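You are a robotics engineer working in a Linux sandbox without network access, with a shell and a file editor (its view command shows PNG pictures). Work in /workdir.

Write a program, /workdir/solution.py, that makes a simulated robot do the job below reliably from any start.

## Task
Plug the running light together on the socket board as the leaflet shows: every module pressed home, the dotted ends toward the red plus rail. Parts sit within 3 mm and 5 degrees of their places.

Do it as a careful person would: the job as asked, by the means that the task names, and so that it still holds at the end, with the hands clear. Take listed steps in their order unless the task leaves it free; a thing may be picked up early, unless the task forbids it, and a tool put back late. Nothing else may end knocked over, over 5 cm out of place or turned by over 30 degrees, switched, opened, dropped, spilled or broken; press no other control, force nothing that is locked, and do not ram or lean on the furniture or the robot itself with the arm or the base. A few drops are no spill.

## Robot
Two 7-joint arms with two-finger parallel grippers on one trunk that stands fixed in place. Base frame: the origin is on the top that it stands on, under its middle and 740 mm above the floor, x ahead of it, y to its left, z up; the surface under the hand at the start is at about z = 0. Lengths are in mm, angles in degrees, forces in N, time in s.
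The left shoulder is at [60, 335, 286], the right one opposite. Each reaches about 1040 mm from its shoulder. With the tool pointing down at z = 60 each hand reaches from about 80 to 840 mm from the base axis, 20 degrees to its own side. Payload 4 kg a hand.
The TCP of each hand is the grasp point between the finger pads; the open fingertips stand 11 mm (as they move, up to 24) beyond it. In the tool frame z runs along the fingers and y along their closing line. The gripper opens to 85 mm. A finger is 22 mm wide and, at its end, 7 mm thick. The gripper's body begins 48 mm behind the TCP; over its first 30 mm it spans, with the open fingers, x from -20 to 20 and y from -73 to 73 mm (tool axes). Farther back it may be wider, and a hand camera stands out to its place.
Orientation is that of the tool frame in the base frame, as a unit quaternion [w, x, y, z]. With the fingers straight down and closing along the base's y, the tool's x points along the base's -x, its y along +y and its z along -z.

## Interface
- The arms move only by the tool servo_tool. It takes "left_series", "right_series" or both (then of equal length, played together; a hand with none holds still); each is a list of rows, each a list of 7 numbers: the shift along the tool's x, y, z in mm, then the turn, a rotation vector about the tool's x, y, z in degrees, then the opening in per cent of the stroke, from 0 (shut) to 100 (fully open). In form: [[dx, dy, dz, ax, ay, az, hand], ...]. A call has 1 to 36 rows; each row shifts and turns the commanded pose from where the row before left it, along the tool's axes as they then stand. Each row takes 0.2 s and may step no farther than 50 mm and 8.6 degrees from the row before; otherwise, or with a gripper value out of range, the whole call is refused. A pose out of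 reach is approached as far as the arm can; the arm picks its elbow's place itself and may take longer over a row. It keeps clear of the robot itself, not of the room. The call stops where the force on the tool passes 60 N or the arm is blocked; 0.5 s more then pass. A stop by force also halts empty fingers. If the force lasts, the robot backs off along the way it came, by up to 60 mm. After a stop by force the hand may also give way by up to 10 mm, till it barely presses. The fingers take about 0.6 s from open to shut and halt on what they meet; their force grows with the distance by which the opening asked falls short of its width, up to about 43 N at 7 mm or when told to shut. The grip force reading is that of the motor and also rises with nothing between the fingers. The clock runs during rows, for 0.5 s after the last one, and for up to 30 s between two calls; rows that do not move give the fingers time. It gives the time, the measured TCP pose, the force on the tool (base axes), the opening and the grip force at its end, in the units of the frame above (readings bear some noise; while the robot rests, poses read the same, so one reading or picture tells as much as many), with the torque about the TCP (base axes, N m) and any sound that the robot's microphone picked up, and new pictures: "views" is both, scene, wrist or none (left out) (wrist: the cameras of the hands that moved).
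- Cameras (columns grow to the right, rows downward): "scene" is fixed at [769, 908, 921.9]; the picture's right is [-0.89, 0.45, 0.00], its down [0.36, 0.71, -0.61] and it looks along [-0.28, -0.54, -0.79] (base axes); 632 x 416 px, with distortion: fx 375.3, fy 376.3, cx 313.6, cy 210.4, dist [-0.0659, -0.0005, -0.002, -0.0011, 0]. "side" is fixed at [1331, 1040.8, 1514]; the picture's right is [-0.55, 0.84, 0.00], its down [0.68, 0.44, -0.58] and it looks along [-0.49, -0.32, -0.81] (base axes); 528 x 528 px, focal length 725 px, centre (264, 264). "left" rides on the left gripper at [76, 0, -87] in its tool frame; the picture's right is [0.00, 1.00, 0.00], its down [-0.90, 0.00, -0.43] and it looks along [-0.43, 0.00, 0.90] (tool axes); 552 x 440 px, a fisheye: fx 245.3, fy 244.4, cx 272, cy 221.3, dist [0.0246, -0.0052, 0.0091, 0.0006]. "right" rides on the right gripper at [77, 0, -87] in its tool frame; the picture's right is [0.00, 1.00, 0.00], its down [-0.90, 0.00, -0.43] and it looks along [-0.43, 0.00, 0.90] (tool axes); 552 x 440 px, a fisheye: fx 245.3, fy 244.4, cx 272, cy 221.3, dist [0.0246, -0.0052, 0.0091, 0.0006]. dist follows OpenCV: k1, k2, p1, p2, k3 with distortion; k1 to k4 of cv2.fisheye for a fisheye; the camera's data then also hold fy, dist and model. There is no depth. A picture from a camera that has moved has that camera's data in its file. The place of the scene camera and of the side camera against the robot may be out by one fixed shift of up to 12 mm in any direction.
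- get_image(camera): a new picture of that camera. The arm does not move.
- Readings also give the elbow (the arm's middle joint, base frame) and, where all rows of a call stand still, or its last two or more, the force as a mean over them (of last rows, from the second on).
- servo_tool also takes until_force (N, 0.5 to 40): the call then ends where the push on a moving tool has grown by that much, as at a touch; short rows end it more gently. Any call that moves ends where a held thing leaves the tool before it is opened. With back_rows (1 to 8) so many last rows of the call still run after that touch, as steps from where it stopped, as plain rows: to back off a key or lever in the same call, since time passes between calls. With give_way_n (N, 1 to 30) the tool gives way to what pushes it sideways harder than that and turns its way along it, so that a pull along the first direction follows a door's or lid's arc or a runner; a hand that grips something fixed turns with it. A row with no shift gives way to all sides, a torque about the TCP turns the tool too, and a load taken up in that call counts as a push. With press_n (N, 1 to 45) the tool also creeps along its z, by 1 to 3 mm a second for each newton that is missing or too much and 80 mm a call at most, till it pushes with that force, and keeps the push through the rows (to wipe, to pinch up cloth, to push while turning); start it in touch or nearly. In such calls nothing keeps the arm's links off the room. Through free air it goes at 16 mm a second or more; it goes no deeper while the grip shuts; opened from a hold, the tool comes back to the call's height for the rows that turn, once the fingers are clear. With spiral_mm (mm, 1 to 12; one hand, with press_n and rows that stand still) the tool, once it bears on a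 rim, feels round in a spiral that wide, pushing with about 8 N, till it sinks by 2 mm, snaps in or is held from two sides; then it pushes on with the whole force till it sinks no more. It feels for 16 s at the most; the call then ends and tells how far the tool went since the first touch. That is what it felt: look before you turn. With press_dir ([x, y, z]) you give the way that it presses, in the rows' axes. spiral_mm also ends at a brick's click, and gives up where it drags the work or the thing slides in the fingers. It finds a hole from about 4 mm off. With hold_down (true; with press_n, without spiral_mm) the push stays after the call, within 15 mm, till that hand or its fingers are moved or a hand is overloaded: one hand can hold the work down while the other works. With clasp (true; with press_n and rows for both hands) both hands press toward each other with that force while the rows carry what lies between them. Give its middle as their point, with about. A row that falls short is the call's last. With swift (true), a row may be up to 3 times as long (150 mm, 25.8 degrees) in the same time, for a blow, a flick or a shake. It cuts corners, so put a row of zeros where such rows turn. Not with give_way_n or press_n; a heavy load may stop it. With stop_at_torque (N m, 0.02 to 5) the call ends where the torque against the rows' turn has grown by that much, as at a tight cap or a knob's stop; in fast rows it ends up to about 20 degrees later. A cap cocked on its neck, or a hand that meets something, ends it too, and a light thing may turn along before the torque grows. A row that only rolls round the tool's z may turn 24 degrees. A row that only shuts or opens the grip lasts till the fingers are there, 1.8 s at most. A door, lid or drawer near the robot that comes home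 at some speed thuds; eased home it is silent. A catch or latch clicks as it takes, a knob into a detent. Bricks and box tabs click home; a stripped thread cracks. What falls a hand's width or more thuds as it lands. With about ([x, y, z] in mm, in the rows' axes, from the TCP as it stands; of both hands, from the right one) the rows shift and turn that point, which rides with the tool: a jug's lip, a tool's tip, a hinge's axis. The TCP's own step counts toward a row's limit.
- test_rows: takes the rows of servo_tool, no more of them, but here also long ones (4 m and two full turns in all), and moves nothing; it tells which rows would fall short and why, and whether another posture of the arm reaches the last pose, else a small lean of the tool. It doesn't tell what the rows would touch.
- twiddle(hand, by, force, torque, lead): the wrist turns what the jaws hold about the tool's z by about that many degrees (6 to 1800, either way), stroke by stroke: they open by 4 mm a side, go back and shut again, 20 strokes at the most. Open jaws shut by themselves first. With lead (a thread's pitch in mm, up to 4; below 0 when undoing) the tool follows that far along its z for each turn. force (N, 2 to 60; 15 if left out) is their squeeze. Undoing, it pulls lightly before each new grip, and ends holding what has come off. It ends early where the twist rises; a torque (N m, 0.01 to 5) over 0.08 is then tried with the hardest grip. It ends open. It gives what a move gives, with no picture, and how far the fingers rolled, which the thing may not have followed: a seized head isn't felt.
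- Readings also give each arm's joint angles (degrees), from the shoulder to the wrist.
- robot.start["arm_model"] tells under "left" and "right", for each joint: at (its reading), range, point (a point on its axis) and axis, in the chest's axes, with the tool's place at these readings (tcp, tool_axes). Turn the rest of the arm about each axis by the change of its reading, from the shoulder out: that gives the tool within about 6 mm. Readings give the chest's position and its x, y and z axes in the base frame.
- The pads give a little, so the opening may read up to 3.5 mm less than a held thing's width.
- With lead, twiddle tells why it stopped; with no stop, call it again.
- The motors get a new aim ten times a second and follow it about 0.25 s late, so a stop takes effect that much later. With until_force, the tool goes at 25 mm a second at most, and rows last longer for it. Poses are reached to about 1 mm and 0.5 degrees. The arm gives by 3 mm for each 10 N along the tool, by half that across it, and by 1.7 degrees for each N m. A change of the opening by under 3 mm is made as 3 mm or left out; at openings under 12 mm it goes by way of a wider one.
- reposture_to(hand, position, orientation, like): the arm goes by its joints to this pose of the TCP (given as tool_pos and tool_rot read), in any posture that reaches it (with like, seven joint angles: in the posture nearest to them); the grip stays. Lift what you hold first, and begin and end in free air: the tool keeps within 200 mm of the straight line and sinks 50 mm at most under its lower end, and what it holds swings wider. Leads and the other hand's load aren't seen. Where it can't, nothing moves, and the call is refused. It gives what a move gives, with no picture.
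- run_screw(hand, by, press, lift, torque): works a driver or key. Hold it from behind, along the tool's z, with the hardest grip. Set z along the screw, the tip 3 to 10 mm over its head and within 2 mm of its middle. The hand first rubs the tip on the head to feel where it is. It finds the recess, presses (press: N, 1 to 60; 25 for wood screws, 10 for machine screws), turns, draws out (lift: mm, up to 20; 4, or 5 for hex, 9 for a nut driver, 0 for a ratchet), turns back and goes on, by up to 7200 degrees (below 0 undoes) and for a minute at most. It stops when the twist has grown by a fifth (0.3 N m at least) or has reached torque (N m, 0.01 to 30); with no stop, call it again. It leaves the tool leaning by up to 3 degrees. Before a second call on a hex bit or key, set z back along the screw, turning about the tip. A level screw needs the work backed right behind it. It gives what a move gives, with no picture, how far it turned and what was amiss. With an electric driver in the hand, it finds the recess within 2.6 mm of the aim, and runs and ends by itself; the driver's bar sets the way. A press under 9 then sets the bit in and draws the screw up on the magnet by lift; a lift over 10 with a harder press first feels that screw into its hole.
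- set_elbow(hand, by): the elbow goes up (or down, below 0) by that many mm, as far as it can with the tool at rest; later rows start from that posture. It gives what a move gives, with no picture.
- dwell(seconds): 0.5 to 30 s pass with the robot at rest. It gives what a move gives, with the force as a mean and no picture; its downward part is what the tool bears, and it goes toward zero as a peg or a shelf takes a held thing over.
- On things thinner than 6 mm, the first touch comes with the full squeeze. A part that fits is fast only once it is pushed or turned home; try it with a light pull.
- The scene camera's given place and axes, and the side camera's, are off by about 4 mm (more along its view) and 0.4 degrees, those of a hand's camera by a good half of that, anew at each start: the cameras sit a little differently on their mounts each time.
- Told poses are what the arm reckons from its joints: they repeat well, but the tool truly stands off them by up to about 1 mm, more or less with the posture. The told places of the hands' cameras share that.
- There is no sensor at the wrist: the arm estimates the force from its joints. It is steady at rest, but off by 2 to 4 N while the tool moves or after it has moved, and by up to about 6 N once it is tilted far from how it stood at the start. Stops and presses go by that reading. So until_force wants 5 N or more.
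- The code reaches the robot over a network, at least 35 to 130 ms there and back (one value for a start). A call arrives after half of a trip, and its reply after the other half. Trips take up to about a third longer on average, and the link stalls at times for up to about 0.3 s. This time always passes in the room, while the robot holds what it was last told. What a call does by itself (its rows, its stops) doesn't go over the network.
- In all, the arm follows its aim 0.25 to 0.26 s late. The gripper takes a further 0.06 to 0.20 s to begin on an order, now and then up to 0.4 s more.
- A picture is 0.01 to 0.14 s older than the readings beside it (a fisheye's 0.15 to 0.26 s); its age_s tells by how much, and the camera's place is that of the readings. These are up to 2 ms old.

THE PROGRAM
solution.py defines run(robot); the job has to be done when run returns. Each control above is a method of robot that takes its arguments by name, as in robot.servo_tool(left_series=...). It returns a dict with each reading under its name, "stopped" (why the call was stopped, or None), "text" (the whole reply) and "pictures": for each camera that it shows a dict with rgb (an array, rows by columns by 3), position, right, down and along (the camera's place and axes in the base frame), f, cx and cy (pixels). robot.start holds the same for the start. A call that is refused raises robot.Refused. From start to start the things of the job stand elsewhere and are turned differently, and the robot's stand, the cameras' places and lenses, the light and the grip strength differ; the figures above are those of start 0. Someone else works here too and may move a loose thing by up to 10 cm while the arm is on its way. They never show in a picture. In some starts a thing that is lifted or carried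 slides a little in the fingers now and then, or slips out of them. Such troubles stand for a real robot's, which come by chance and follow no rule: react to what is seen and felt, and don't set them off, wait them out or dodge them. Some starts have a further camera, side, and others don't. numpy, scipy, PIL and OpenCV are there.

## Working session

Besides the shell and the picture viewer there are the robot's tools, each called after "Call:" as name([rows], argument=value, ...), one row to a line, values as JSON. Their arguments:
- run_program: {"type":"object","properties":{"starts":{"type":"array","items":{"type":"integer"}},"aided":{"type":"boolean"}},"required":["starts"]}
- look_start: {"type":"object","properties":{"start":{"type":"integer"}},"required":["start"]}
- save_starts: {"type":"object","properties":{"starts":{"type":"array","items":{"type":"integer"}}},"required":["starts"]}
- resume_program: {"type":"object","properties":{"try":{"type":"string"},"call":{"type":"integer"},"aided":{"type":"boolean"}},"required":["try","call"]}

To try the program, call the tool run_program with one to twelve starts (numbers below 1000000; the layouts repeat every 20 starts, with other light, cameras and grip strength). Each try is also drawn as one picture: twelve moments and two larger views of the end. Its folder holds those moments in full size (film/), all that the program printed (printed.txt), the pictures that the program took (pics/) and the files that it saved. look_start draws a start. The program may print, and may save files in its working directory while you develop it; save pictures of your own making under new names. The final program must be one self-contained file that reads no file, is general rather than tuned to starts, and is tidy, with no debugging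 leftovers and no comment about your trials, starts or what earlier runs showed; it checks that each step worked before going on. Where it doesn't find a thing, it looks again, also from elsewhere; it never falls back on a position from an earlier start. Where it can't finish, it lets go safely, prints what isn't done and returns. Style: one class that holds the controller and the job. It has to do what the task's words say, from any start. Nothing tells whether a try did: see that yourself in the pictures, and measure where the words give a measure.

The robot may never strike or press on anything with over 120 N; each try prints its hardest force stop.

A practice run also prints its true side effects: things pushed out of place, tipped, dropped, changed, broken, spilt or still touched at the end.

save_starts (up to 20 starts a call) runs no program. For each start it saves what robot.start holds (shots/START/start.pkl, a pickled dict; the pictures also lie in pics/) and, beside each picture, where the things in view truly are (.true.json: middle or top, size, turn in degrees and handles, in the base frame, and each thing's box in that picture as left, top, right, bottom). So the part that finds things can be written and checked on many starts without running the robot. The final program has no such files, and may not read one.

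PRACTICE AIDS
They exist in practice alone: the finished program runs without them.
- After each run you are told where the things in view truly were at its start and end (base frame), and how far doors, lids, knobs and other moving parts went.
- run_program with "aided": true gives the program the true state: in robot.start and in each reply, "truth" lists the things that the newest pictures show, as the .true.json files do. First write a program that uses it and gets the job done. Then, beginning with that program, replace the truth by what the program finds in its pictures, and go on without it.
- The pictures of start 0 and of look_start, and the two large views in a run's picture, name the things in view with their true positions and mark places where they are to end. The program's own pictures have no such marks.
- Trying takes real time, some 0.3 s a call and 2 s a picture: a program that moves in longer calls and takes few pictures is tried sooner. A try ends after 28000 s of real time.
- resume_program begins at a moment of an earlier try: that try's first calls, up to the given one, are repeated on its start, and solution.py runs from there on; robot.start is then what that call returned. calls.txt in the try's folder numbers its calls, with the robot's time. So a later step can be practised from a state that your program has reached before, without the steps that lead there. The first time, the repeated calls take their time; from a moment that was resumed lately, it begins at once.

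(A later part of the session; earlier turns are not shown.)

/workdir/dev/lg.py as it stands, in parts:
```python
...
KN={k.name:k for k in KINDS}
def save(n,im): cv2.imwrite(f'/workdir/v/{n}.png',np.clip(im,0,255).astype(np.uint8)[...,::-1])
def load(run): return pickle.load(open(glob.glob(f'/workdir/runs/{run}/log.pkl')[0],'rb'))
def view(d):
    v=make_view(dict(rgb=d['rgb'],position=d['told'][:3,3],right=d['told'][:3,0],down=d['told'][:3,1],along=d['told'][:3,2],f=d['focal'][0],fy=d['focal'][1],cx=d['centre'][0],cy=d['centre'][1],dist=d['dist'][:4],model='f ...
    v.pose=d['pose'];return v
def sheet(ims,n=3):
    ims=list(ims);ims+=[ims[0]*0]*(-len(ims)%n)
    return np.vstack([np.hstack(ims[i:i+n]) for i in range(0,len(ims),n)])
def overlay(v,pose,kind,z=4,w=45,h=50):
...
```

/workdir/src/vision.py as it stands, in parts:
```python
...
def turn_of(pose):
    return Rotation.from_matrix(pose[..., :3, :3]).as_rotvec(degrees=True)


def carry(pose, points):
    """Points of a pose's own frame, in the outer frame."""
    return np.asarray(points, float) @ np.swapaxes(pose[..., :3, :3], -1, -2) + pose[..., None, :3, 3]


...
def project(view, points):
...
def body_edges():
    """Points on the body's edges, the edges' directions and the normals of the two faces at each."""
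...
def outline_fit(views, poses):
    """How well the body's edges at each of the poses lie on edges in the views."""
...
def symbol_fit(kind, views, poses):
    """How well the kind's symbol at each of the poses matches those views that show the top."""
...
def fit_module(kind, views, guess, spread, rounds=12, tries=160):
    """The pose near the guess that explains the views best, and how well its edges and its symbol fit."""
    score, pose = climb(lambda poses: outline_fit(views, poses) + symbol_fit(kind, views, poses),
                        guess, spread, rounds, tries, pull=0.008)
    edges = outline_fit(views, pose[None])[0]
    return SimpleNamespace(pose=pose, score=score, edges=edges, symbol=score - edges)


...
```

```bash
cd /workdir/src; sed -n 1,420p job.py
```

```text
# ---------------------------------------------------------------- the hand and what is in its way

STROKE = 85.0
DOWN = frame(turn=(180, 0, 0))
CLEAR = BODY[2] + DOME + 15


def pointing_down(position, heading, lean=0.0):
    """A tool pose with the camera toward the heading; a positive lean turns the fingers that way too."""
    return frame(position, (0, 0, heading)) @ DOWN @ frame(turn=(0, lean, 0))


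def fingertip(opening):
    """How far the fingertips stand beyond the TCP."""
    return np.sqrt(57.15 ** 2 - (opening / 2 - 5.6) ** 2) - 32.4


def corners(low, high):
    return np.array(list(itertools.product(*zip(low, high))), float)


def skin(low, high, step):
    """Points all over the faces of a block."""
    points = np.array(list(itertools.product(
        *(np.linspace(a, b, int(np.ceil((b - a) / step)) + 1) for a, b in zip(low, high)))))
    return points[np.any((points == low) | (points == high), axis=1)]


@functools.lru_cache(None)
def hand_outline(opening):
    """Points on the fingers, their linkage, the gripper's body and its camera, in the tool's frame."""
    tip, gap = fingertip(opening) + 1.3, opening / 2
    finger = np.vstack([skin((-11, gap, tip - 38), (11, gap + 7.5, tip), 6),
                        skin((-8, gap + 7, tip - 38), (8, gap + 13, tip - 8), 6),
                        skin((-20, 0, -70), (20, gap + 10, tip - 39), 12),
                        skin((-14, gap, -70), (14, gap + 30, tip - 42), 12),
                        skin((-20, gap, -85), (20, 73, -48), 15)])
    return np.vstack([finger, finger * [1, -1, 1], skin((-42, -45, -190), (42, 45, -70), 18),
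                      skin((42, -25, -120), (101, 25, -77), 15)])


def has_room(relief, tool, opening):
    return over(relief, carry(tool, hand_outline(opening))).min() > 2


def module_blocks(kind):
    """The corners of the blocks that a module is made of."""
    x, y, z = BODY / [2, 2, 1]
    blocks = [corners((-x, -y, -z), (x, y, 0)), corners((-2, -11.5, -z - PIN), (2, 11.5, -z))]
    return blocks + [corners((-5, -5, 0), (5, 5, DOME))] * (kind.symbol == 'lamp')


@functools.lru_cache(None)
def grasps(dome):
    """Ways to hold a module: tool poses in its frame, with the width gripped, the opening before and a cost."""
    found = []

    def add(tip, width, cost, way):
        pose = tip @ frame((0, 0, -fingertip(width)))
        found.extend(SimpleNamespace(pose=pose, width=width, opening=width + play, cost=cost + extra, way=way)
                     for play, extra in ((13, 0), (9, 0.5), (6, 2)))

    for lean, aside, depth in itertools.product(range(-180, 180, 5), (-6, -3, 0, 3, 6), (8, 4, 0, -4)):
        tip = pointing_down((0, 0, 0), 0, lean) @ frame((aside, 0, depth))
        for heading, (half, width) in zip((0, 90, 180, 270), [(BODY[0] / 2, BODY[1]), (BODY[1] / 2, BODY[0])] * 2):
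            face = grid(half, BODY[2] / 2, 1).reshape(-1, 3)[:, [0, 2, 1]]
            x, _, z = carry(inv(tip), face).T
            touched = face[(np.abs(x) < 11) & (z < 0)]
            if len(touched) > 150:
                cost = (width == BODY[1]) + (550 - len(touched)) / 100 + abs(touched[:, 0].mean()) / 2
                add(MIDDLE @ frame(turn=(0, 0, heading)) @ tip, width, cost, (heading, lean))
        # From the top to the pins' tips: only good for moving a module out of a tight corner.
        x, _, z = carry(inv(tip), [(0, 0, -9.5), (0, 0, 9.5)]).T
        if np.all((np.abs(x) < 10) & (z < -3)) or not dome and np.any((np.abs(x) < 7) & (z < -3)):
            width = BODY[2] + PIN + dome
            for roll in (-90, 90):
                add(frame((0, 0, dome - width / 2), (roll, 0, 0)) @ tip, width, 12 - depth / 4, (roll, lean, 'pins'))
    return found


def way_in(tool):
    """The tool's pose 30 mm before a grasp: as straight above it as the pads can slide past the module."""
    closing = tool[:3, 1]
    return frame(30 * unit([0, 0, 1] - closing[2] * closing)) @ tool


def tilt_of(pose):
    """By how much a tool is tipped from straight down."""
    return np.degrees(np.arccos(np.clip(-pose[..., 2, 2], -1, 1)))


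def swing_and_heading(pose):
    """Splits a tool's orientation: how it is tipped from straight down, and where it faced before that."""
    swing = unit(np.cross([0, 0, -1], pose[:3, 2])) * tilt_of(pose)
    upright = frame(turn=-swing) @ pose
    return swing, np.degrees(np.arctan2(upright[1, 0], upright[0, 0]))


def wrapped(angle):
    return (angle + 180) % 360 - 180


def eased(length, turn):
    """The shares of a move that its rows reach, with a gentle start and end."""
    count = int(np.ceil(np.pi / 2 * max(length / 36, turn / 7, np.sqrt(length) / 2.5, 1)))
    return (1 - np.cos(np.linspace(0, np.pi, count + 1)[1:])) / 2


def lines_through(values):
    """The means of those values that lie close together."""
    values = np.sort(values)
    return [group.mean() for group in np.split(values, np.flatnonzero(np.diff(values) > 10) + 1) if len(group)]


def resting_poses():
    """Poses in which a module can lie on the open table before the board, with costs; on its head it is worst."""
    poses = []
    for x, (facing, cost) in itertools.product((-60, -180), ((-90, 0), (-135, 0.3), (-45, 0.3), (0, 0.6), (180, 0.6))):
        spot = frame((x, -190, TABLE), (0, 0, facing))
        for roll, height in zip((0, 90, 180, 270), [*BODY[:2]] * 2):
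            lying = raised(spot, height / 2) @ frame(turn=(0, 90, 0)) @ inv(MIDDLE)
            poses += [(varied(lying, turn=(0, 0, roll)), cost), (spot @ frame(turn=(0, 0, roll)) @ DOWN, cost + 8)]
    return poses


class RunningLight:
    """Controls one arm and does the job with it. Once the board is found, poses are in the board's frame.

    A step that doesn't work raises a RuntimeError.
    """

    def __init__(self, robot):
        self.robot = robot
        self.reply = robot.start
        self.hand = 'left'
        self.opening = STROKE
        self.board = np.eye(4)
        self.mount = np.eye(4)
        self.white = None
        self.leaflet = SimpleNamespace(y=115, slope=0, low=-np.inf, high=np.inf)
        self.places = []
        self.racks = []
        self.slots = []
        self.modules = []
        self.held = None
        self.lost_at = np.zeros(3)
        self.sought = []
        self.failed_grasps = []

    # ------------------------------------------------------------ readings

    def read(self, name):
        return np.array(self.reply[f'{self.hand}_{name}'])

    def tool(self):
        pose = frame(self.read('tool_pos'))
        pose[:3, :3] = Rotation.from_quat(np.roll(self.read('tool_rot'), -1)).as_matrix()
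        return inv(self.board) @ pose

    def look(self):
        view = make_view(self.robot.get_image(camera=self.hand)['pictures'][self.hand])
        view.pose, view.tool = inv(self.board) @ view.told @ self.mount, self.tool()
        return view

    # ------------------------------------------------------------ the arm's reach

    def shoulder(self):
        joints = np.array(self.robot.start['arm_model'][self.hand]['point'])
        return carry(inv(self.board), [joints[1] + self.robot.start['chest position']])[0]

    def wrist(self, pose):
        arm = self.robot.start['arm_model'][self.hand]
        return pose[..., :3, 3] - norm(np.subtract(arm['tcp'], arm['point'][5])) * pose[..., :3, 2]

    def spare_reach(self, pose):
        """By how much the arm could stretch farther at this tool pose."""
        shoulder, elbow, wrist = np.array(self.robot.start['arm_model'][self.hand]['point'])[[1, 3, 5]]
        return norm(elbow - shoulder) + norm(wrist - elbow) - 15 - norm(self.wrist(pose) - self.shoulder(), axis=-1)

    def within_reach(self, pose):
        """The pose, leant toward the shoulder as far as the reach needs."""
        axis = unit(np.cross([0, 0, 1], self.shoulder() - pose[:3, 3]))
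        for lean in range(0, 50, 2):
            leant = frame(turn=axis * lean) @ pose
            leant[:3, 3] = pose[:3, 3]
            if self.spare_reach(leant) > 0:
                break
        return leant

    def elbow_droop(self):
        """How far the elbow is under the highest point that it could have with the tool where it is."""
        line = unit(self.wrist(self.tool()) - self.shoulder())
        elbow = carry(inv(self.board), [self.read('elbow')])[0] - self.shoulder()
        out = elbow - (elbow @ line) * line
        return float(norm(out) * np.sqrt(1 - line[2] ** 2) - out[2])

    def wrist_roll(self, pose):
        """About the angle that the arm's last joint takes at this pose, and the heading that goes with it."""
        def bearing(pose):
            x, y, _ = pose[:3, 3] - self.shoulder()
            return np.degrees(np.arctan2(y, x))

        now = self.tool()
        heading, roll = swing_and_heading(now)[1], self.read('joint angles')[6]
        swept = wrapped(bearing(pose) - bearing(now))
        new_roll = wrapped(roll + swept - (swing_and_heading(pose)[1] - heading))
        return new_roll, heading + swept - (new_roll - roll)

    def arm_follows(self, ends):
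        """Asks the robot whether its arm can go down to these poses, one after the other."""
        poses = [self.tool()]
        for end in ends:
            top = raised(end, 75)
            way = self.across(poses[-1], top)
            poses += way[::-max(1, len(way) // 5)][::-1] + [end, top]
        reply = self.robot.test_rows(**{f'{self.hand}_series': self.rows(poses[1:])})
        return 'fall short' not in reply['text']

    # ------------------------------------------------------------ what is in the way

    def surroundings(self, points):
        """The height kept clear at these points for the leaflet, which leans back, and for all beyond the racks."""
        x, y, leaflet = points[..., 0], points[..., 1], self.leaflet
        foot = np.where((x > leaflet.low) & (x < leaflet.high), leaflet.y + leaflet.slope * x, 220)
        return TABLE + np.clip(2.7 * (y - np.maximum(foot, 105)), 110 * (np.abs(x) > 400), 260)

    def relief(self, without=(), surroundings=True):
        blocks = [corners((*-BOARD[:2] / 2, TABLE), (*BOARD[:2] / 2, 0))] + self.racks
        blocks += [carry(module.pose, block) for module in self.modules if all(module is not other for other in without)
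                   for block in module_blocks(module.kind)]
        cells = grid(*RELIEF_HALF, 1)
        relief = np.full(cells.shape[:2], TABLE, np.float32)
        for block in sorted(blocks, key=lambda block: block[:, 2].max()):
            outline = cv2.convexHull(np.round(block[:, :2] + RELIEF_HALF).astype(np.int32))
            cv2.fillConvexPoly(relief, outline, float(block[:, 2].max()))
        relief = cv2.dilate(relief, np.ones((3, 3)))
        return np.maximum(relief, self.surroundings(cells), dtype=np.float32) if surroundings else relief

    def above(self, pose):
        """The pose, raised till the hand and what it holds pass over everything on the table."""
        outline = hand_outline(self.opening or self.held.grasp.width)
        if self.held:
            outline = np.vstack([outline, carry(self.held.pose, np.vstack(module_blocks(self.held.module.kind)))])
        points = carry(pose, outline)
        tallest = max([CLEAR] + [module.pose[2, 3] + 25 for module in self.modules if not module.in_holes])
        return raised(pose, max(0.0, np.max(np.maximum(tallest, self.surroundings(points) + 15) - points[:, 2])))

    # ------------------------------------------------------------ moves

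    def rows(self, poses):
        steps = inv([self.tool()] + poses[:-1]) @ poses
        return [[*map(float, step[:3, 3]), *map(float, turn_of(step)), 100 * self.opening / STROKE] for step in steps]

    def servo(self, poses, rest=0, until_force=None):
        """One row for each pose, then rows at rest. Tells whether the force that was asked for came up."""
        rows = self.rows(poses + poses[-1:] * rest)
        options = {'until_force': until_force} if until_force else {}
        for first in range(0, len(rows), 36):
            self.reply = self.robot.servo_tool(**{f'{self.hand}_series': rows[first:first + 36]}, **options)
            stopped = self.reply['stopped']
            if stopped and until_force and 'as was asked' in stopped:
                return True
            if stopped:
                raise RuntimeError(stopped)
        return False

    def straight(self, start, goal, shares=None):
        """Poses on the straight way between two."""
        shift, turn = goal[:3, 3] - start[:3, 3], turn_of(inv(start) @ goal)
        shares = eased(norm(shift), norm(turn)) if shares is None else shares
        return [frame(share * shift) @ start @ frame(turn=share * turn) for share in shares]

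    def across(self, start, goal):
        """Poses between two that are far apart, turning the way that the wrist allows."""
        ends = [np.r_[pose[:3, 3], swing_and_heading(pose)[0], self.wrist_roll(pose)[1]] for pose in (start, goal)]
        change = ends[1] - ends[0]
        poses = []
        for share in eased(norm(change[:3]), norm(change[3:])):
            at = ends[0] + share * change
            poses.append(frame(at[:3], at[3:6]) @ pointing_down((0, 0, 0), at[6]))
        return poses

    def travel(self, goal):
        """Goes up, then over to the goal or to where it is safe above it, and comes to rest."""
        start = self.tool()
        top = self.above(start)
        poses = self.straight(start, top) if top[2, 3] > start[2, 3] + 3 else []
        for pose in map(self.above, self.across(top, self.above(goal))):
            last = poses[-1] if poses else start
            count = int(norm((pose - last)[:3, 3]) / 48) + 1
            poses += self.straight(last, pose, np.linspace(0, 1, count + 1)[1:])
        self.servo(poses, rest=3)
        if self.elbow_droop() > 12:
            self.reply = self.robot.set_elbow(hand=self.hand, by=self.elbow_droop())
            self.note('elbow', self.read('joint angles'), self.elbow_droop(), self.reply['stopped'])
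            self.servo(self.straight(self.tool(), self.above(goal)), rest=2)

    def settle(self, goal):
        """A short straight move, repeated where the joints stick."""
        for _ in range(3):
            self.servo(self.straight(self.tool(), goal), rest=2)
            if norm((self.tool() - goal)[:2, 3]) < 0.5:
                break

    def push(self, goal, force, step=5.0):
        """Creeps to the goal. Tells whether the force grew by that much on the way."""
        start = self.tool()
        count = int(max(norm((goal - start)[:3, 3]) / step, norm(turn_of(inv(start) @ goal)) / 4)) + 1
        return self.servo(self.straight(start, goal, np.linspace(0, 1, count + 1)[1:]), rest=1, until_force=force)

    def set_fingers(self, opening):
        self.opening = opening
        self.servo([self.tool()], rest=1)

    def look_from(self, position, heading, lean=0.0):
        self.travel(self.within_reach(self.above(pointing_down(position, heading, lean))))
        return self.look()

    # ------------------------------------------------------------ the board

    def find_board(self):
        """Finds the board, its plus rail and the hand that is nearer to it."""
        views = [make_view(picture) for picture in self.robot.start['pictures'].values()]
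        for lookout in ((450, 400), (450, -400), (600, 150), (300, 600), (300, -600), None):
            plane = frame((450, 0, BOARD[2]))
            guesses = [guess for view in views for guess in match_board(view, plane, 750, 3, range(0, 180, 3))]
            for _, guess in sorted(guesses, key=lambda guess: -guess[0])[:2]:
                if self.confirm_board(guess):
                    return
            if lookout:
                self.board, self.hand = np.eye(4), 'left' if lookout[1] > 0 else 'right'
                views = [self.look_from((*lookout, 330), 180)]
        raise RuntimeError('the socket board was not found')

    def confirm_board(self, guess):
        self.board, self.hand = np.eye(4), 'left' if guess[1, 3] > 0 else 'right'
        pose = min((guess @ pointing_down((0, 0, 290), heading) for heading in (90, -90)),
                   key=lambda pose: norm(turn_of(inv(self.tool()) @ pose)))
        self.travel(self.within_reach(pose))
        view = self.look()
        for score, board in match_board(view, guess, 210, 1.5, np.arange(-6, 6.1, 0.5))[:1]:
            if score > 0.5:
                rails = [rectify(view, board @ frame((0, y, 0)), 130, 4, 1).mean((0, 1)) for y in (83.5, -83.5)]
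                redder = (rails[0] - rails[1]) @ [1, 0, -1] > 0
                self.board = board @ frame(turn=(0, 0, 0 if redder else 180))
                return True
        return False

    def calibrate(self):
        """Works out from the holes where the board and the hand's camera truly are; reads the places."""
        views = [self.look_from(*viewpoint) for viewpoint in (
            ((0, 20, 190), -90), ((-80, 20, 130), -90, 20), ((80, 10, 130), -90, -20),
            ((30, -10, 140), 180), ((0, -40, 140), 90))]
        prior = np.array([5, 5, 3, 2, 3, 3, 3, 1, 1, 1])
        for reach in (12, 4):
            sightings = [find_holes(view, np.eye(4), reach) for view in views]
            if sum(len(holes) > 20 for holes, _ in sightings) < 3:
                raise RuntimeError("the board's holes were not found")
            board, mount = self.board, self.mount

            def misfit(change):
                self.board = board @ frame(change[:3], (0, 0, change[3]))
                self.mount = mount @ frame(change[4:7], change[7:])
                for view in views:
                    view.pose = inv(self.board) @ view.told @ self.mount
                return np.concatenate([(project(view, holes) - pixels).ravel()
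                                       for view, (holes, pixels) in zip(views, sightings)] + [change / prior])

            misfit(least_squares(misfit, np.zeros(10), loss='soft_l1', f_scale=0.5).x)
        self.read_places(views[0])

    def read_places(self, view):
        """Each place is outlined in the colour of the module that belongs there."""
        self.white = np.median(rectify(view, np.eye(4), 150, 90, 2), (0, 1))
        wanted = [kind for kind in KINDS for _ in range(kind.count)]
        unlike = []
        for place in PLACES:
            across = rectify(view, frame(place), 15, 12, 0.25).mean(0)
            ground = across[np.abs(np.abs(np.linspace(-15, 15, len(across))) - 6) < 1].mean(0)
            sides = across[8:28], across[-28:-8]
            tint = 1 - np.mean([side[side.sum(1).argmin()] for side in sides], 0) / ground
            unlike.append([colour_gap(tint, 0.7 * (1 - kind.colour)) - norm(tint) for kind in wanted])
        self.places = [SimpleNamespace(kind=wanted[k], pose=frame(PLACES[i] + [0, 0, BODY[2]]), module=None)
                       for i, k in zip(*linear_sum_assignment(unlike))]

    # ------------------------------------------------------------ finding the modules

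    def missing(self):
        return [kind for kind in KINDS if sum(module.kind is kind for module in self.modules) < kind.count]

    def forget(self, module):
        """The module isn't where it was thought; it will be looked for round there."""
        self.lost_at = module.pose[:3, 3]
        self.modules = [other for other in self.modules if other is not module]
        for place in self.places:
            if place.module is module:
                place.module = None

    def survey(self):
        """Finds the modules in their racks, which stand at the board's ends, and from them the racks' slots."""
        top = RACK_TOP + BODY[2]
        for x, y in ((-250, 0), (250, 0), (-230, -30), (230, -30)):
            if not self.missing():
                break
            views = [self.look_from((x + aside, y + 45, top + 120), -90) for aside in (0, -40 * np.sign(x))]
            for kind, pose in find_upright(views, frame((x, y, top)), 125, self.white):
                known = any(norm((module.pose - pose)[:2, 3]) < 15 for module in self.modules)
                if kind in self.missing() and not known and abs(pose[0, 3]) > BOARD[0] / 2:
                    self.modules.append(SimpleNamespace(kind=kind, pose=pose, in_holes=True))
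        xs, ys = (lines_through([module.pose[axis, 3] for module in self.modules]) for axis in (0, 1))
        self.slots = [frame((x, y, top)) for x in xs for y in ys]
        for columns in ([x for x in xs if x < 0], [x for x in xs if x > 0]):
            if columns:
                reach = np.abs(ys).max() + 24
                self.racks.append(corners((min(columns) - 16, -reach, TABLE), (max(columns) + 16, reach, RACK_TOP)))

    def look_round(self, kind, spot):
        """Looks at a spot from above and from four sides for a stray module. Gives the best as (score, pose)."""
```

```bash
cd /workdir/src; sed -n 420,720p job.py; cat footer.py
```

```text
        """Looks at a spot from above and from four sides for a stray module. Gives the best as (score, pose)."""
        self.opening = STROKE
        spot = np.array([*np.clip(spot[:2], -330, 330), 0])
        views = [self.look_from(np.clip(spot + offset, -340, 340), heading, lean) for offset, heading, lean in (
            ((0, 40, 110), -90, 0), ((125, 35, 80), -90, 0), ((-125, 35, 80), -90, 0),
            ((0, -30, 85), -90, -20), ((0, 30, 85), 90, -20))]
        self.leaflet = find_leaflet(views, self.relief(surroundings=False), self.white) or self.leaflet
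        known = [carry(module.pose, block) for module in self.modules for block in module_blocks(module.kind)[::2]]
        return find_stray(kind, views, spot, self.relief(), known, self.white)

    def search(self, kind):
        """Looks for a module where it was lost, then all over the work place."""
        everywhere = [np.array([x, y, 0]) for x in (-230, 0, 230) for y in (-150, 0, 130)]
        for spot in [self.lost_at] + sorted(everywhere, key=lambda spot: norm(spot - self.lost_at)):
            for _ in range(3):
                score, pose = self.look_round(kind, spot)
                self.note('stray', kind.name, spot, score, pose is not None and (middle_of(pose), pose[2, :3]))
                if score < 0.4:
                    break
                off = norm((middle_of(pose) - spot)[:2])
                if off < 45 and score > 0.6:
                    self.modules.append(SimpleNamespace(kind=kind, pose=pose, in_holes=False))
                    return
                if off < 10:
                    break
                spot = middle_of(pose)
        self.sought.append(kind)
        print(f'A {kind.name} was not found.')

    # ------------------------------------------------------------ planning

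    def plan(self, module, goals, steepest=60, without=()):
        """The best way to take the module to one of the goals (pose, cost), as (grasp, goal pose), or None."""
        relief = self.relief([module, *without])
        ways = grasps(DOME * (module.kind.symbol == 'lamp'))
        poses = np.array([grasp.pose for grasp in ways])
        picks = module.pose @ poses
        costs = np.array([grasp.cost for grasp in ways]) + tilt_of(picks) / 30 + 0.2 * picks[:, 1, 0]
        for failed in self.failed_grasps:
            costs += 4 * (norm(picks[:, :3, :3] - failed[:3, :3], axis=(1, 2)) + norm((picks - failed)[:, :3, 3], axis=1) / 40 < 0.8)

        def usable(tools, tilt):
            return (tilt_of(tools) < tilt) & (np.abs(tools[:, 2, 1]) < 0.6) & (self.spare_reach(tools) > 0)

        def fits(tool, opening):
            return (has_room(relief, tool, opening) and abs(self.wrist_roll(tool)[0]) < 168
                    and self.spare_reach(raised(tool, 105 - tool[2, 3])) > 0)

        @functools.lru_cache(None)
        def can_pick(k):
            return fits(picks[k], ways[k].opening) and has_room(relief, way_in(picks[k]), ways[k].opening)

        options = []
        for g, (goal, cost) in enumerate(goals):
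            if over(relief, carry(goal, body_faces()[0])).min() > -2:
                tools = goal @ poses
                # The camera should be on the upper side, where it sees the module's top, and away from the leaflet.
                total = (costs + cost + tilt_of(tools) / np.where(tools[:, 2, 0] < 0, 8, 20) + 0.5 * tools[:, 1, 0]
                         + norm((goal - module.pose)[:3, 3]) / 1000)
                options += [(total[k], k, g) for k in np.flatnonzero(usable(picks, 60) & usable(tools, steepest))]
        refused = []
        for _, k, g in sorted(options):
            grasp, goal = ways[k], goals[g][0]
            if len(refused) > 60:
                break
            if (grasp.way, g) in refused or grasp.way in refused or 'pins' in grasp.way and goal[2, 2] > 0.9:
                continue
            if can_pick(k) and fits(goal @ grasp.pose, grasp.width + 4):
                if self.arm_follows([picks[k], goal @ grasp.pose]):
                    return grasp, goal
                refused.append((grasp.way, g) if self.arm_follows([picks[k]]) else grasp.way)
        return None

    # ------------------------------------------------------------ handling a module

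    def sighted(self, module):
        """Checks from above that an upright module is where it was thought, and which end has the dot."""
        view = self.look()
        fit = max((fit_module(module.kind, [view], varied(module.pose, turn=(0, 0, turn)), (2, 2, 1.5, 0, 0, 2))
                   for turn in (0, 180)[:1 + (module.kind.symbol in DOTTED)]), key=lambda fit: fit.score)
        self.note('sighted', module.kind.name, (inv(module.pose) @ fit.pose)[:3, 3], fit.edges, fit.symbol)
        if fit.symbol < 0.6:
            self.forget(module)
            raise RuntimeError(f'the {module.kind.name} is not where it was')
        turned = fit.pose[:3, 1] @ module.pose[:3, 1] < 0
        module.pose = fit.pose
        if turned:
            raise RuntimeError(f"the {module.kind.name}'s dot is at its other end")

    def pick(self, module, grasp):
        self.opening = grasp.opening
        self.travel(way_in(module.pose @ grasp.pose))
        if module.in_holes:
            self.sighted(module)
        goal = module.pose @ grasp.pose
        self.settle(raised(way_in(goal), max(0.0, (self.tool() - way_in(goal))[2, 3] - 10)))
        touched = self.push(way_in(goal), 12) or self.push(goal, 12)
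        self.note('pick', module.kind.name, grasp.way, grasp.opening, touched, (inv(goal) @ self.tool())[:3, 3])
        if not touched:
            self.held = SimpleNamespace(module=module, grasp=grasp, pose=inv(grasp.pose))
            self.set_fingers(0)
            self.note('grip', self.read('opening'), self.read('contact_force'))
            if self.holding():
                for place in self.places:
                    if place.module is module:
                        place.module = None
                return
            self.held = None
            self.set_fingers(grasp.opening)
        self.failed_grasps.append(goal)
        self.forget(module)
        raise RuntimeError(f'the fingers did not get hold of the {module.kind.name}')

    def holding(self):
        return abs(self.read('opening') - self.held.grasp.width + 0.5) < 3.5

    def held_at(self):
        return self.tool() @ self.held.pose

    def see_held(self):
        """Measures how the module sits in the fingers now. Gives how far its pins are from where they were thought."""
        held, view, guess = self.held, self.look(), self.held_at()
        closing = np.abs(held.pose[1, :3])
        near, far = (fit_module(held.module.kind, [view], guess, np.r_[(1 - closing) * shift + 0.7 * closing, turn * closing + 0.3])
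                     for shift, turn in (((1.5, 1.5, 5), 0.7), (6, 10)))
        fit = far if far.score > near.score + 0.12 else near
        self.note('held', (inv(guess) @ fit.pose)[:3, 3], turn_of(inv(guess) @ fit.pose), fit.edges, fit.symbol, far.score - near.score)
        if fit.edges < 0.3 or 0 < fit.symbol < 0.5:
            raise RuntimeError(f'the {held.module.kind.name} is not in the fingers as it should be')
        held.pose = inv(self.tool()) @ fit.pose
        pins = [[0, 0, -BODY[2] - PIN]]
        return norm(carry(fit.pose, pins) - carry(guess, pins))

    def entered(self, goal):
        """Whether the held module's pins are in the holes under the goal pose."""
        off = inv(goal) @ self.held_at()
        return norm(off[:2, 3]) < 5 and off[2, 3] < PIN - 3.5 and norm(turn_of(off)) < 10

    def enter(self, goal):
        """Sets the held module's pins into the holes under the goal pose."""
        if self.entered(goal):
            return
        name, relief = self.held.module.kind.name, self.relief([self.held.module])
        self.travel(goal @ inv(self.held.pose))
        self.see_held()
        for nudge in ((0, 0), (0, 0), (0, 1.8), (0, -1.8), (1.8, 0), (-1.8, 0)):
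            aim = goal @ frame((*nudge, 0))
            for _ in range(3):
                if not has_room(relief, raised(goal, 4) @ inv(self.held.pose), self.held.grasp.width):
                    raise RuntimeError(f'the {name} has turned too far in the fingers')
                hover = raised(aim, PIN + 6) @ inv(self.held.pose)
                self.settle(raised(self.tool(), 10) if self.push(hover, 12) else hover)
                if self.see_held() < 0.8:
                    break
            self.note('aim', (inv(aim) @ self.held_at())[:3, 3])
            self.push(raised(aim, PIN - 8) @ inv(self.held.pose), 14, step=3)
            self.note('entered', (inv(goal) @ self.held_at())[:3, 3], self.read('contact_force'), bool(self.reply['stopped']))
            if self.entered(goal):
                return
            self.servo(self.straight(self.tool(), raised(self.tool(), 10)))
        raise RuntimeError(f"the {name}'s pins did not find their holes")

    def press(self, goal):
        """Presses the held module down till it snaps home or is seen to be there. Tells whether it is."""
        for force in (26, 36):
            left = (self.held_at() - goal)[2, 3]
            self.push(raised(self.tool(), -left - force / 2 - 3), force - np.clip(self.read('contact_force')[2], 0, 20), step=3)
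            self.note('pressed', (inv(goal) @ self.held_at())[:3, 3], bool(self.reply['stopped']), self.reply.get('heard'))
            if 'snap' in str(self.reply.get('heard')):
                return True
            self.see_held()
        return (self.held_at() - goal)[2, 3] < 1.5

    def let_go(self, pose):
        """Opens the fingers as far as there is room, and draws them up. The module is left at this pose."""
        held, self.held = self.held, None
        held.module.pose = pose
        relief, width = self.relief([held.module]), max(held.grasp.width, float(self.read('opening')))
        self.set_fingers(next((width + play for play in (13, 9, 6) if has_room(relief, self.tool(), width + play)), width + 4))
        self.travel(self.tool())

    def lay_down(self, tool):
        """Lowers the held module, with the tool turned as in this pose, till it meets the table; lets it go."""
        module = self.held.module
        self.travel(tool)
        if not self.push(raised(tool, -15), 8) and not self.holding():
            raise RuntimeError(f'the {module.kind.name} has left the fingers')
        self.let_go(self.held_at())
        self.forget(module)

    def get_clear(self):
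        """After a step that didn't work: lays aside what the hand still holds, and brings the hand up."""
        if self.held:
            self.set_fingers(0)
            if self.read('opening') > 8:
                self.lay_down(pointing_down((-120, -190, TABLE + 15 + 26), -90))
            else:
                held, self.held, self.opening = self.held, None, 12
                held.module.pose = self.tool()
                self.forget(held.module)
        self.travel(self.tool())

    # ------------------------------------------------------------ the job

    def free_places(self, kind):
        return [place for place in self.places if place.kind is kind and not place.module]

    def is_home(self, place, views):
        """Whether the views show the place's module there, the right way round."""
        fit, turned = (fit_module(place.kind, views, varied(place.pose, turn=(0, 0, turn)), (0.7, 0.7, 1.5, 0, 0, 0.7), 6, 80)
                       for turn in (0, 180))
        self.note('home', place.kind.name, (fit.pose - place.pose)[:3, 3], fit.edges, fit.symbol, turned.symbol)
        return fit.symbol > 0.55 and (place.kind.symbol not in DOTTED or fit.symbol > turned.symbol)

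    def plug(self, module, grasp, goal):
        self.pick(module, grasp)
        self.enter(goal)
        pressed = self.press(goal)
        self.let_go(goal)
        module.in_holes = True
        place = min(self.free_places(module.kind), key=lambda place: norm((place.pose - goal)[:3, 3]))
        if not (pressed and self.is_home(place, [self.look()])):
            raise RuntimeError(f'the {module.kind.name} has not gone home')
        place.module = module

    def stand_up(self, module, grasp, goal):
        """Sets a module loosely into holes, from where it can be taken from above."""
        self.pick(module, grasp)
        self.enter(goal)
        self.push(goal @ inv(self.held.pose), 7, step=3)
        self.note('stood', (inv(goal) @ self.held_at())[:3, 3], bool(self.reply['stopped']), self.reply.get('heard'))
        self.let_go(raised(goal, np.clip((self.held_at() - goal)[2, 3], 0, 4)))
        module.in_holes = True

    def take_aside(self, module, grasp, goal):
        self.pick(module, grasp)
        self.lay_down(goal @ grasp.pose)

    def advance(self, kind):
        """Takes one module of this kind to its place or, if it has fallen over, a step toward that."""
        for lost in self.missing():
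            if lost not in self.sought:
                self.search(lost)
        loose = [module for module in self.modules if module.kind is kind
                 and all(place.module is not module for place in self.places)]
        turns = (0,) if kind.symbol in DOTTED else (0, 180)
        places = [(varied(place.pose, turn=(0, 0, turn)), 0) for place in self.free_places(kind) for turn in turns]
        slots = [(varied(slot, turn=(0, 0, turn)), 1.5) for slot in self.slots for turn in (0, 180)]
        for module in sorted(loose, key=lambda module: (module.in_holes, norm(module.pose[:3, 3] - self.shoulder()))):
            steps = [(self.plug, places, 46)] if module.in_holes else [(self.stand_up, places + slots, 60)]
            for step, goals, steepest in steps + [(self.take_aside, resting_poses(), 60)]:
                plan = self.plan(module, goals, steepest)
                self.note('plan', step.__name__, plan and (plan[0].way, plan[0].opening, plan[1][:3, 3], tilt_of(module.pose @ plan[0].pose), tilt_of(plan[1] @ plan[0].pose)))
                if plan:
                    return step(module, *plan)
        raise RuntimeError(f'there is no way to take a {kind.name} to its place')

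    def note(self, *things):
        pass

    def plug_in(self, kind):
        """One step of the leaflet: all modules of one kind."""
        for _ in range(kind.count + 12):
            if not self.free_places(kind):
                return
            try:
                self.get_clear() if self.held else None
                self.advance(kind)
            except (RuntimeError, self.robot.Refused) as trouble:
                print(f'{kind.name}: {trouble}')
                self.note('TROUBLE', str(trouble)[:120])
                if 'no way' in str(trouble):
                    return
                try:
                    self.get_clear()
                except (RuntimeError, self.robot.Refused) as trouble:
                    self.note('TROUBLE2', str(trouble)[:120])

    def do_job(self):
        self.find_board()
        self.calibrate()
        self.survey()
        self.note('board', self.board[:3, 3], turn_of(self.board), self.mount[:3, 3], turn_of(self.mount), len(self.modules))
        for kind in KINDS:
            self.plug_in(kind)
        self.look_from((0, 20, 190), -90)
        print('open:', [place.kind.name for place in self.places if not place.module])


def run(robot):
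    import pickle, time, traceback
    np.set_printoptions(suppress=True, precision=2, linewidth=250)
    job = RunningLight(robot)
    notes = open('notes.txt', 'w')
    views = []
    t0 = time.process_time()
    rng = np.random.default_rng(int(robot.start['pictures']['left']['rgb'].astype(int).sum()))

    def note(*things):
        print(f"{job.reply['time']:.0f} v{len(views) - 1}", *(f'{t:.2f}' if isinstance(t, (float, np.floating)) else t for t in things), file=notes, flush=True)
    job.note = note
    look = job.look

    def logged():
        v = look()
        views.append(dict(rgb=v.rgb.astype(np.uint8), told=v.told, pose=v.pose, focal=v.focal, centre=v.centre, dist=v.dist, tool=job.tool(),
                          held=job.held and (job.held.module.kind.name, job.held.pose), board=job.board, joints=job.read('joint angles'),
                          modules=[(m.kind.name, m.pose) for m in job.modules], leaflet=vars(job.leaflet)))
        return v
    job.look = logged

    servo, plug = job.servo, job.plug
    state = SimpleNamespace(drop=False, quiet=False)

    def dropping(poses, rest=0, until_force=None):
        if state.drop and job.held and len(poses) > 10 and not until_force:
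            state.drop = False
            n = int(rng.integers(4, len(poses) + 1))
            rows = job.rows(poses + poses[-1:] * 3)[:n + 2]
            for r in rows[n - 1:]:
                r[6] = 100 * (job.held.grasp.width + 8) / 85
            for f in range(0, len(rows), 36):
                job.reply = robot.servo_tool(left_series=rows[f:f + 36])
            note('INJECTED', job.held.module.kind.name, job.tool()[:3, 3])
            raise RuntimeError('injected')
        return servo(poses, rest, until_force)
    job.servo = dropping

    def plugging(module, grasp, goal):
        state.drop = abs(module.pose[0, 3]) > 170 and not hasattr(module, 'had') and rng.random() < DROP_RATE
        module.had = True
        return plug(module, grasp, goal)
    plugging.__name__ = 'plug'
    job.plug = plugging
    stand_up = job.stand_up

    def standing(module, grasp, goal):
        module.had = True
        return stand_up(module, grasp, goal)
    standing.__name__ = 'stand_up'
    job.stand_up = standing
    import builtins
    real_print = builtins.print
    globals()['print'] = lambda *a, **k: real_print(*a, **k) if 'file' in k or str(a[0]).startswith('open') or not DROP_RATE else None
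    try:
        job.do_job()
    except Exception:
        traceback.print_exc(); note('CRASH', traceback.format_exc())
    note('cpu', time.process_time() - t0)
    pickle.dump(dict(views=views, modules=[(m.kind.name, m.pose) for m in job.modules], board=job.board, white=job.white, racks=job.racks, slots=job.slots), open('log.pkl', 'wb'))
```

```bash
cd /workdir; ls runs/ runs/010* | head -50; cat dev/brief.sh; cat dev/lg.py; cat dev/stats.py; ls runs/010_*/
```

```text
runs/:
002_start0
003_start0
004_start0
005_start1
005_start10
005_start11
005_start13
005_start2
005_start3
005_start4
005_start5
005_start6
005_start7
005_start8
005_start9
006_start0
007_start1
008_start1
008_start4
009_start0
009_start11
009_start3
009_start5
009_start7
009_start8
010_start0
010_start3

runs/010_start0:
calls.txt
film
film.png
log.pkl
notes.txt
pics
printed.txt
solution.py

runs/010_start3:
calls.txt
film
film.png
log.pkl
notes.txt
pics
printed.txt
solution.py
# brief.sh RUN : recovery story
grep -hE "INJECTED|TROUBLE|stray|plan (stand_up|take_aside|plug None|make_room)|CRASH|Error|cpu|unwind" /workdir/runs/$1/notes.txt | grep -v "TROUBLE injected" | sed -e 's/array(//g; s/np.float64(\([0-9]*\)[0-9.e-]*)/\1/g; s/\([0-9][0-9]\)\.[0-9]*/\1/g; s/,//g; s/[()]//g; s/  */ /g; s/ resistor//; s/ lamp//' | cut -c1-${2:-120}
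import sys,pickle,glob; sys.path.insert(0,'/workdir/src')
from lib import *
np.set_printoptions(suppress=True,precision=2,linewidth=200)
KN={k.name:k for k in KINDS}
def save(n,im): cv2.imwrite(f'/workdir/v/{n}.png',np.clip(im,0,255).astype(np.uint8)[...,::-1])
def load(run): return pickle.load(open(glob.glob(f'/workdir/runs/{run}/log.pkl')[0],'rb'))
def view(d):
    v=make_view(dict(rgb=d['rgb'],position=d['told'][:3,3],right=d['told'][:3,0],down=d['told'][:3,1],along=d['told'][:3,2],f=d['focal'][0],fy=d['focal'][1],cx=d['centre'][0],cy=d['centre'][1],dist=d['dist'][:4],model='fisheye'))
    v.pose=d['pose'];return v
def sheet(ims,n=3):
    ims=list(ims);ims+=[ims[0]*0]*(-len(ims)%n)
    return np.vstack([np.hstack(ims[i:i+n]) for i in range(0,len(ims),n)])
def overlay(v,pose,kind,z=4,w=45,h=50):
    pts=project(v,carry(pose,body_edges()[0])); c=pts.mean(0).astype(int)
    x0,y0=c[0]-w,c[1]-h
    im=cv2.getRectSubPix(np.clip(v.rgb,0,255).astype(np.uint8),(2*w,2*h),(x0+w-.5,y0+h-.5))
    im=cv2.resize(im,None,fx=z,fy=z,interpolation=cv2.INTER_CUBIC)
    for p in pts: cv2.circle(im,tuple(np.round((p-[x0,y0]+.5)*z-.5).astype(int)),1,(0,255,0),-1)
    top,ink=symbol_samples(kind.symbol)
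    for p in project(v,carry(pose,top[ink>.55])): cv2.circle(im,tuple(np.round((p-[x0,y0]+.5)*z-.5).astype(int)),0,(255,0,255),-1)
    return im
def draw_module(v, pose, n=160):
    im = cv2.resize(np.clip(v.rgb * (0.6 + 0.4 * v.seen[..., None]), 0, 255).astype(np.uint8), (n, n), interpolation=cv2.INTER_CUBIC); z = n / len(v.rgb)
    pts, al, f, s = body_edges(); eye = carry(inv(pose), v.pose[None, :3, 3])[0]
    m = (np.sum(f * (eye - pts), 1) > 0) | (np.sum(s * (eye - pts), 1) > 0)
    px=lambda P:[tuple(np.round((p + .5) * z - .5).astype(int)) for p in project(v, carry(pose, P))]
    for p in px(pts[m]): cv2.circle(im, p, 0, (0, 255, 0), -1)
    for p in px([(0,-9.5,-45),(0,9.5,-45)]): cv2.circle(im, p, 2, (255, 0, 255), -1)
    if eye[2]>0: cv2.circle(im, px([(0,12,0)])[0], 2, (0,255,255), -1)
    return im
if __name__=='__main__':
    L=load(sys.argv[1]);save('a',sheet([L['views'][int(i)]['rgb'] for i in sys.argv[2:]],min(3,len(sys.argv)-2)))
import sys,re,glob,numpy as np
np.set_printoptions(suppress=True,precision=2,linewidth=200)
R={}
for f in sum([glob.glob(f'/workdir/runs/{a}/notes.txt') for a in sys.argv[1:]],[]):
    for l in open(f):
        w=l.split()
        if len(w)>2 and w[2] in('home','sighted','held','aim','entered','pressed','grip','stood'):
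            nums=[float(x) for x in re.findall(r'-?\d+\.\d*(?:e-?\d+)?',' '.join(w[3:]))]
            R.setdefault(w[2],[]).append((nums,f.split('/')[-2][4:]+' '+l.strip()))
for k,v in R.items():
    n=min(len(x[0]) for x in v); a=np.array([x[0][:n] for x in v])
    print(k,len(a)); 
    for q in (0,5,50,95,100): print('   ',q,np.percentile(a,q,axis=0))
for k,col in (('home',4),('sighted',4),('held',7),('held',6)):
    for x in sorted(R[k],key=lambda x:x[0][col])[:3]: print(x[1][:150])
print('no snap',[x[1] for x in R['pressed'] if 'snap' not in x[1]][:5])
runs/010_start0/:
calls.txt
film
film.png
log.pkl
notes.txt
pics
printed.txt
solution.py

runs/010_start3/:
calls.txt
film
film.png
log.pkl
notes.txt
pics
printed.txt
solution.py
```

```bash
cd /workdir; awk '$1>=1640 && $1<=1800' runs/010_start0/notes.txt | grep -v elbow | cut -c1-220; tail -30 runs/010_start0/calls.txt | cut -c1-200
```

```text
1659 v168 stray fuse [-128.03  177.11  -13.84] 1.06 (array([-128.1 ,  177.56,  -14.66]), array([ 1.  ,  0.02, -0.02]))
1659 v168 plan stand_up ((180, 60), np.float64(48.0), array([-247.16,   76.65,   25.  ]), np.float64(31.106280353267024), np.float64(59.999999999999986))
1683 v168 pick fuse (180, 60) 48.00 False [ 0.24  0.15 -0.18]
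1685 v168 grip 34.8 [-0.5 -1.3  1.8]
1692 v169 held [-0.86  0.2  -0.36] [0.07 0.56 0.15] 0.58 0.96 0.00
1697 v170 held [ 0.02 -0.22  0.06] [0.06 0.12 0.09] 0.56 0.97 0.00
1697 v170 aim [ 0.47 -0.17 20.54]
1700 v170 entered [-0.31 -0.7   6.74] [-1.5  1.2  1.4] False
1701 v170 stood [-0.03 -0.28  0.6 ] False None
1705 v170 plan plug ((90, 25), np.float64(32.0), array([-135.,   54.,   30.]), np.float64(24.99999999999999), np.float64(24.99999999999999))
1714 v171 sighted fuse [1.07 0.82 1.72] 0.65 0.96
1720 v171 pick fuse (90, 25) 32.00 False [ 0.19 -0.71 -0.56]
1721 v171 grip 18.9 [ 0.1 -0.3  1.2]
1725 v172 held [ 0.86  0.04 -2.58] [ 0.54  0.07 -0.07] 0.63 0.97 0.03
1730 v173 held [ 0.11 -0.46 -1.35] [-4.51 -0.    0.02] 0.70 0.96 0.22
1734 v174 held [-0.05  0.02  0.11] [ 0.   -0.   -0.05] 0.69 0.96 -0.00
1734 v174 aim [-0.08 -0.39 21.18]
1737 v174 entered [-0.56 -0.46 13.49] [-4.9 -0.5 10.6] False
1742 v175 held [-0.05  0.28 -0.14] [ 0.03 -0.   -0.05] 0.67 0.96 -0.00
1742 v175 aim [ 0.36  0.24 21.05]
1744 v175 entered [-0.47  0.24 13.45] [-3.8 -2.2 10.5] False
1749 v176 held [ 0.16 -0.25  0.5 ] [0.02 0.03 0.07] 0.67 0.97 -0.00
1749 v176 aim [ 0.39  0.03 21.75]
1751 v176 entered [-0.02  1.83 13.95] [-3.6 -1.5 11.4] False
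1758 v177 held [ 0.05  0.25 -0.33] [-0.01 -0.   -0.01] 0.70 0.96 -0.00
1758 v177 aim [-0.89  0.23 21.28]
1760 v177 entered [ 0.6  -2.61  8.7 ] [-4.2 -1.   5. ] False
1762 v177 pressed [ 0.75 -2.34  3.29] True None
1762 v178 held [-0.05 -0.24 -0.75] [-0.2  -0.06  0.01] 0.62 0.96 0.00
1766 v178 pressed [ 0.61 -1.32 -3.22] True snap
1770 v179 home fuse [ 0.47 -0.44 -0.5 ] 0.37 0.96 0.91
1784 v180 cpu 98.20
882 1737.9 s servo_tool
883 1738.9 s servo_tool
884 1740.3 s servo_tool
885 1741.8 s servo_tool
886 1741.9 s get_image
887 1744.1 s servo_tool
888 1745.1 s servo_tool
889 1746.2 s servo_tool
890 1747.6 s servo_tool
891 1749.0 s servo_tool
892 1749.2 s get_image
893 1751.4 s servo_tool
894 1752.4 s servo_tool
895 1753.6 s servo_tool
896 1755.1 s servo_tool
897 1756.5 s servo_tool
898 1757.9 s servo_tool
899 1758.0 s get_image
900 1760.2 s servo_tool
901 1762.5 s servo_tool
902 1762.6 s get_image
903 1765.5 s servo_tool
904 1767.0 s servo_tool
905 1769.6 s servo_tool
906 1769.7 s get_image
907 1777.7 s servo_tool
908 1779.9 s servo_tool
909 1782.1 s set_elbow
910 1783.5 s servo_tool
911 1783.7 s get_image
```

```bash
cd /workdir/dev; cat > t1.py <<'E'
from lg import *
L=load('010_start0')
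ims=[]
for i in (172,173,174,177,178):
    d=L['views'][i]; v=view(d); nxt=L['views'][i+1]
    k=KN[d['held'][0]]
    hp=(nxt['held'] or d['held'])[1]
    pose=d['tool']@hp
    print(i,hp[:3,3],turn_of(hp), turn_of(pose), pose[:3,3], d['joints'])
    ims.append(overlay(v,pose,k,z=3,w=65,h=75))
save('a',sheet(ims,3))
E
python3 t1.py
```

```text
172 [2.29 0.86 5.38] [113.71 113.87  24.72] [ 0.24 -0.07 -0.14] [-134.     54.08   98.01] [-20.3  48.9   6.6  70.7 -34.3  56.5  87.6]
173 [1.31 0.97 6.41] [111.   111.11  28.75] [-4.27 -0.06 -0.12] [-134.66   53.42   49.17] [-21.2  52.6   4.9  72.6 -35.4  51.3  90.6]
174 [1.39 0.92 6.32] [110.95 111.15  28.73] [ 0.02  0.03 -0.06] [-135.08   53.61   51.18] [-24.9  52.5   1.3  74.8 -38.6  49.3  95.5]
177 [1.64 1.08 6.43] [110.99 111.18  28.73] [-0.41 -0.11 -0.11] [-135.89   52.43   51.28] [-24.3  52.5   2.3  74.3 -38.7  50.1  95.2]
178 [1.64 1.08 6.43] [110.99 111.18  28.73] [-0.34 -0.2  -0.18] [-134.25   51.66   33.29] [-25.   54.    1.2  75.1 -39.   48.1  96.6]
```

View /workdir/v/a.png

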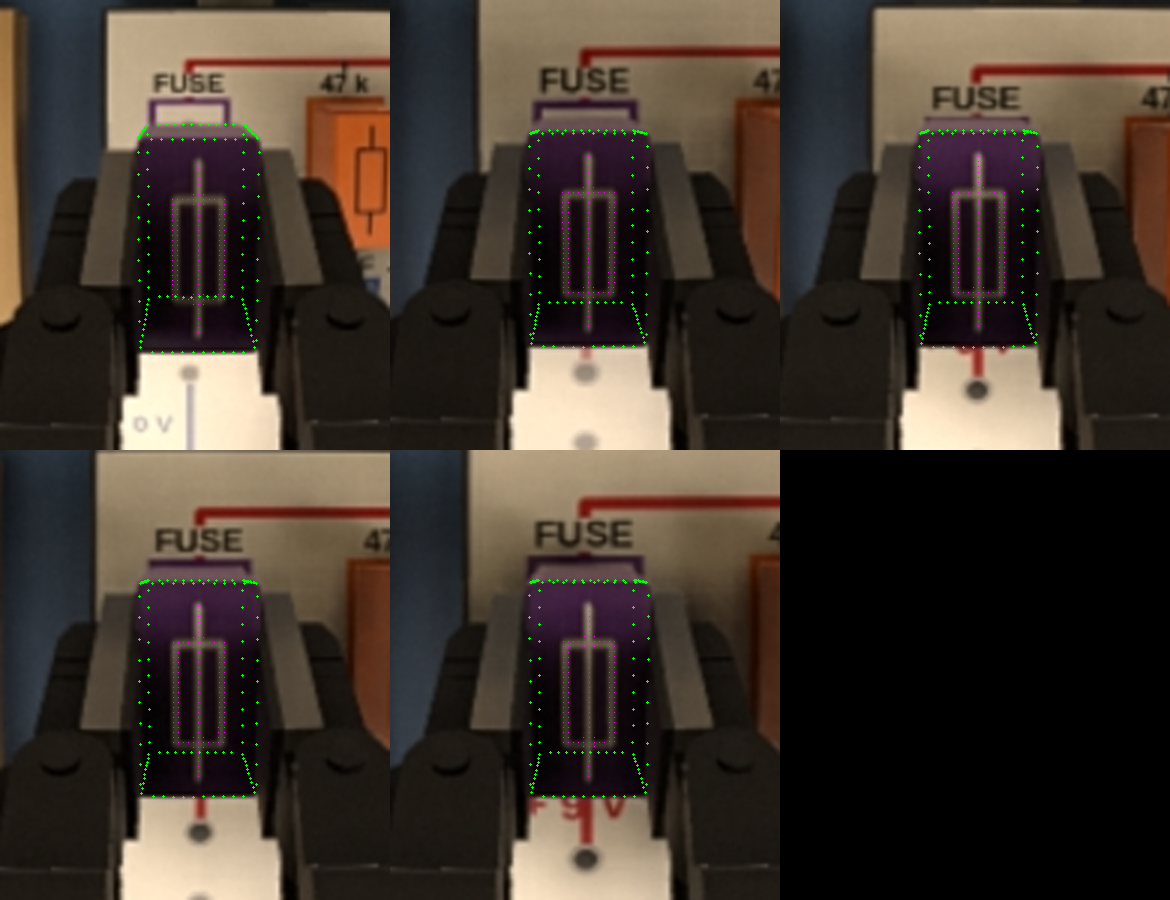

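```bash
cd /workdir/dev; cat > t2.py <<'E'
from lg import *
L=load('010_start0')
ims=[]
hp=L['views'][173]['held'][1]
for i in (172,173,174,177):
    d=L['views'][i]; v=view(d)
    k=KN[d['held'][0]]
    guess=d['tool']@hp
    print(i,'guess',outline_fit([v],guess[None]),symbol_fit(k,[v],guess[None]))
    closing=np.abs(hp[1,:3])
    for shift,turn in (((1.5,1.5,5),0.7),(6,10),((1.5,1.5,1.5),0.7)):
        f=fit_module(k,[v],guess,np.r_[(1-closing)*shift+0.7*closing,turn*closing+0.3])
        print('  ',(inv(guess)@f.pose)[:3,3],turn_of(inv(guess)@f.pose),round(f.edges,2),round(f.symbol,2))
    im=cv2.resize(np.clip(v.rgb[150:300,215:345],0,255).astype(np.uint8),None,fx=2.3,fy=2.3,interpolation=cv2.INTER_CUBIC)
    for p in project(v,carry(guess,body_edges()[0])): cv2.circle(im,tuple(np.round((p-[215,150]+.5)*2.3-.5).astype(int)),0,(0,255,0),-1)
    ims.append(im)
save('a',sheet(ims,4))
E
python3 t2.py
```

```text
172 guess [0.63] [0.97]
   [ 0.02 -0.   -0.06] [-0.    0.04 -0.05] 0.63 0.97
   [ 0.05 -0.2  -1.54] [-4.49  0.07 -0.  ] 0.67 0.96
   [ 0.01 -0.03 -0.09] [ 0.03  0.02 -0.06] 0.63 0.97
173 guess [0.38] [0.93]
   [ 0.1  -0.41 -0.15] [-0.22  0.05 -0.03] 0.47 0.97
   [ 0.11 -0.46 -1.35] [-4.51 -0.    0.02] 0.7 0.96
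   [ 0.1  -0.43 -0.18] [-0.22  0.01 -0.01] 0.47 0.97
174 guess [0.45] [0.94]
   [ 0.02 -0.12  0.94] [ 1.04 -0.02 -0.02] 0.52 0.97
   [ 0.06 -0.42 -1.22] [-4.52  0.03 -0.04] 0.69 0.96
   [ 0.01 -0.14  0.84] [ 1.06  0.01 -0.05] 0.52 0.97
177 guess [0.54] [0.93]
   [0.18 0.03 0.35] [0.05 0.12 0.  ] 0.56 0.97
   [ 0.22 -0.16 -1.21] [-4.45 -0.    0.01] 0.7 0.96
   [0.16 0.03 0.34] [0.06 0.12 0.04] 0.56 0.97
```

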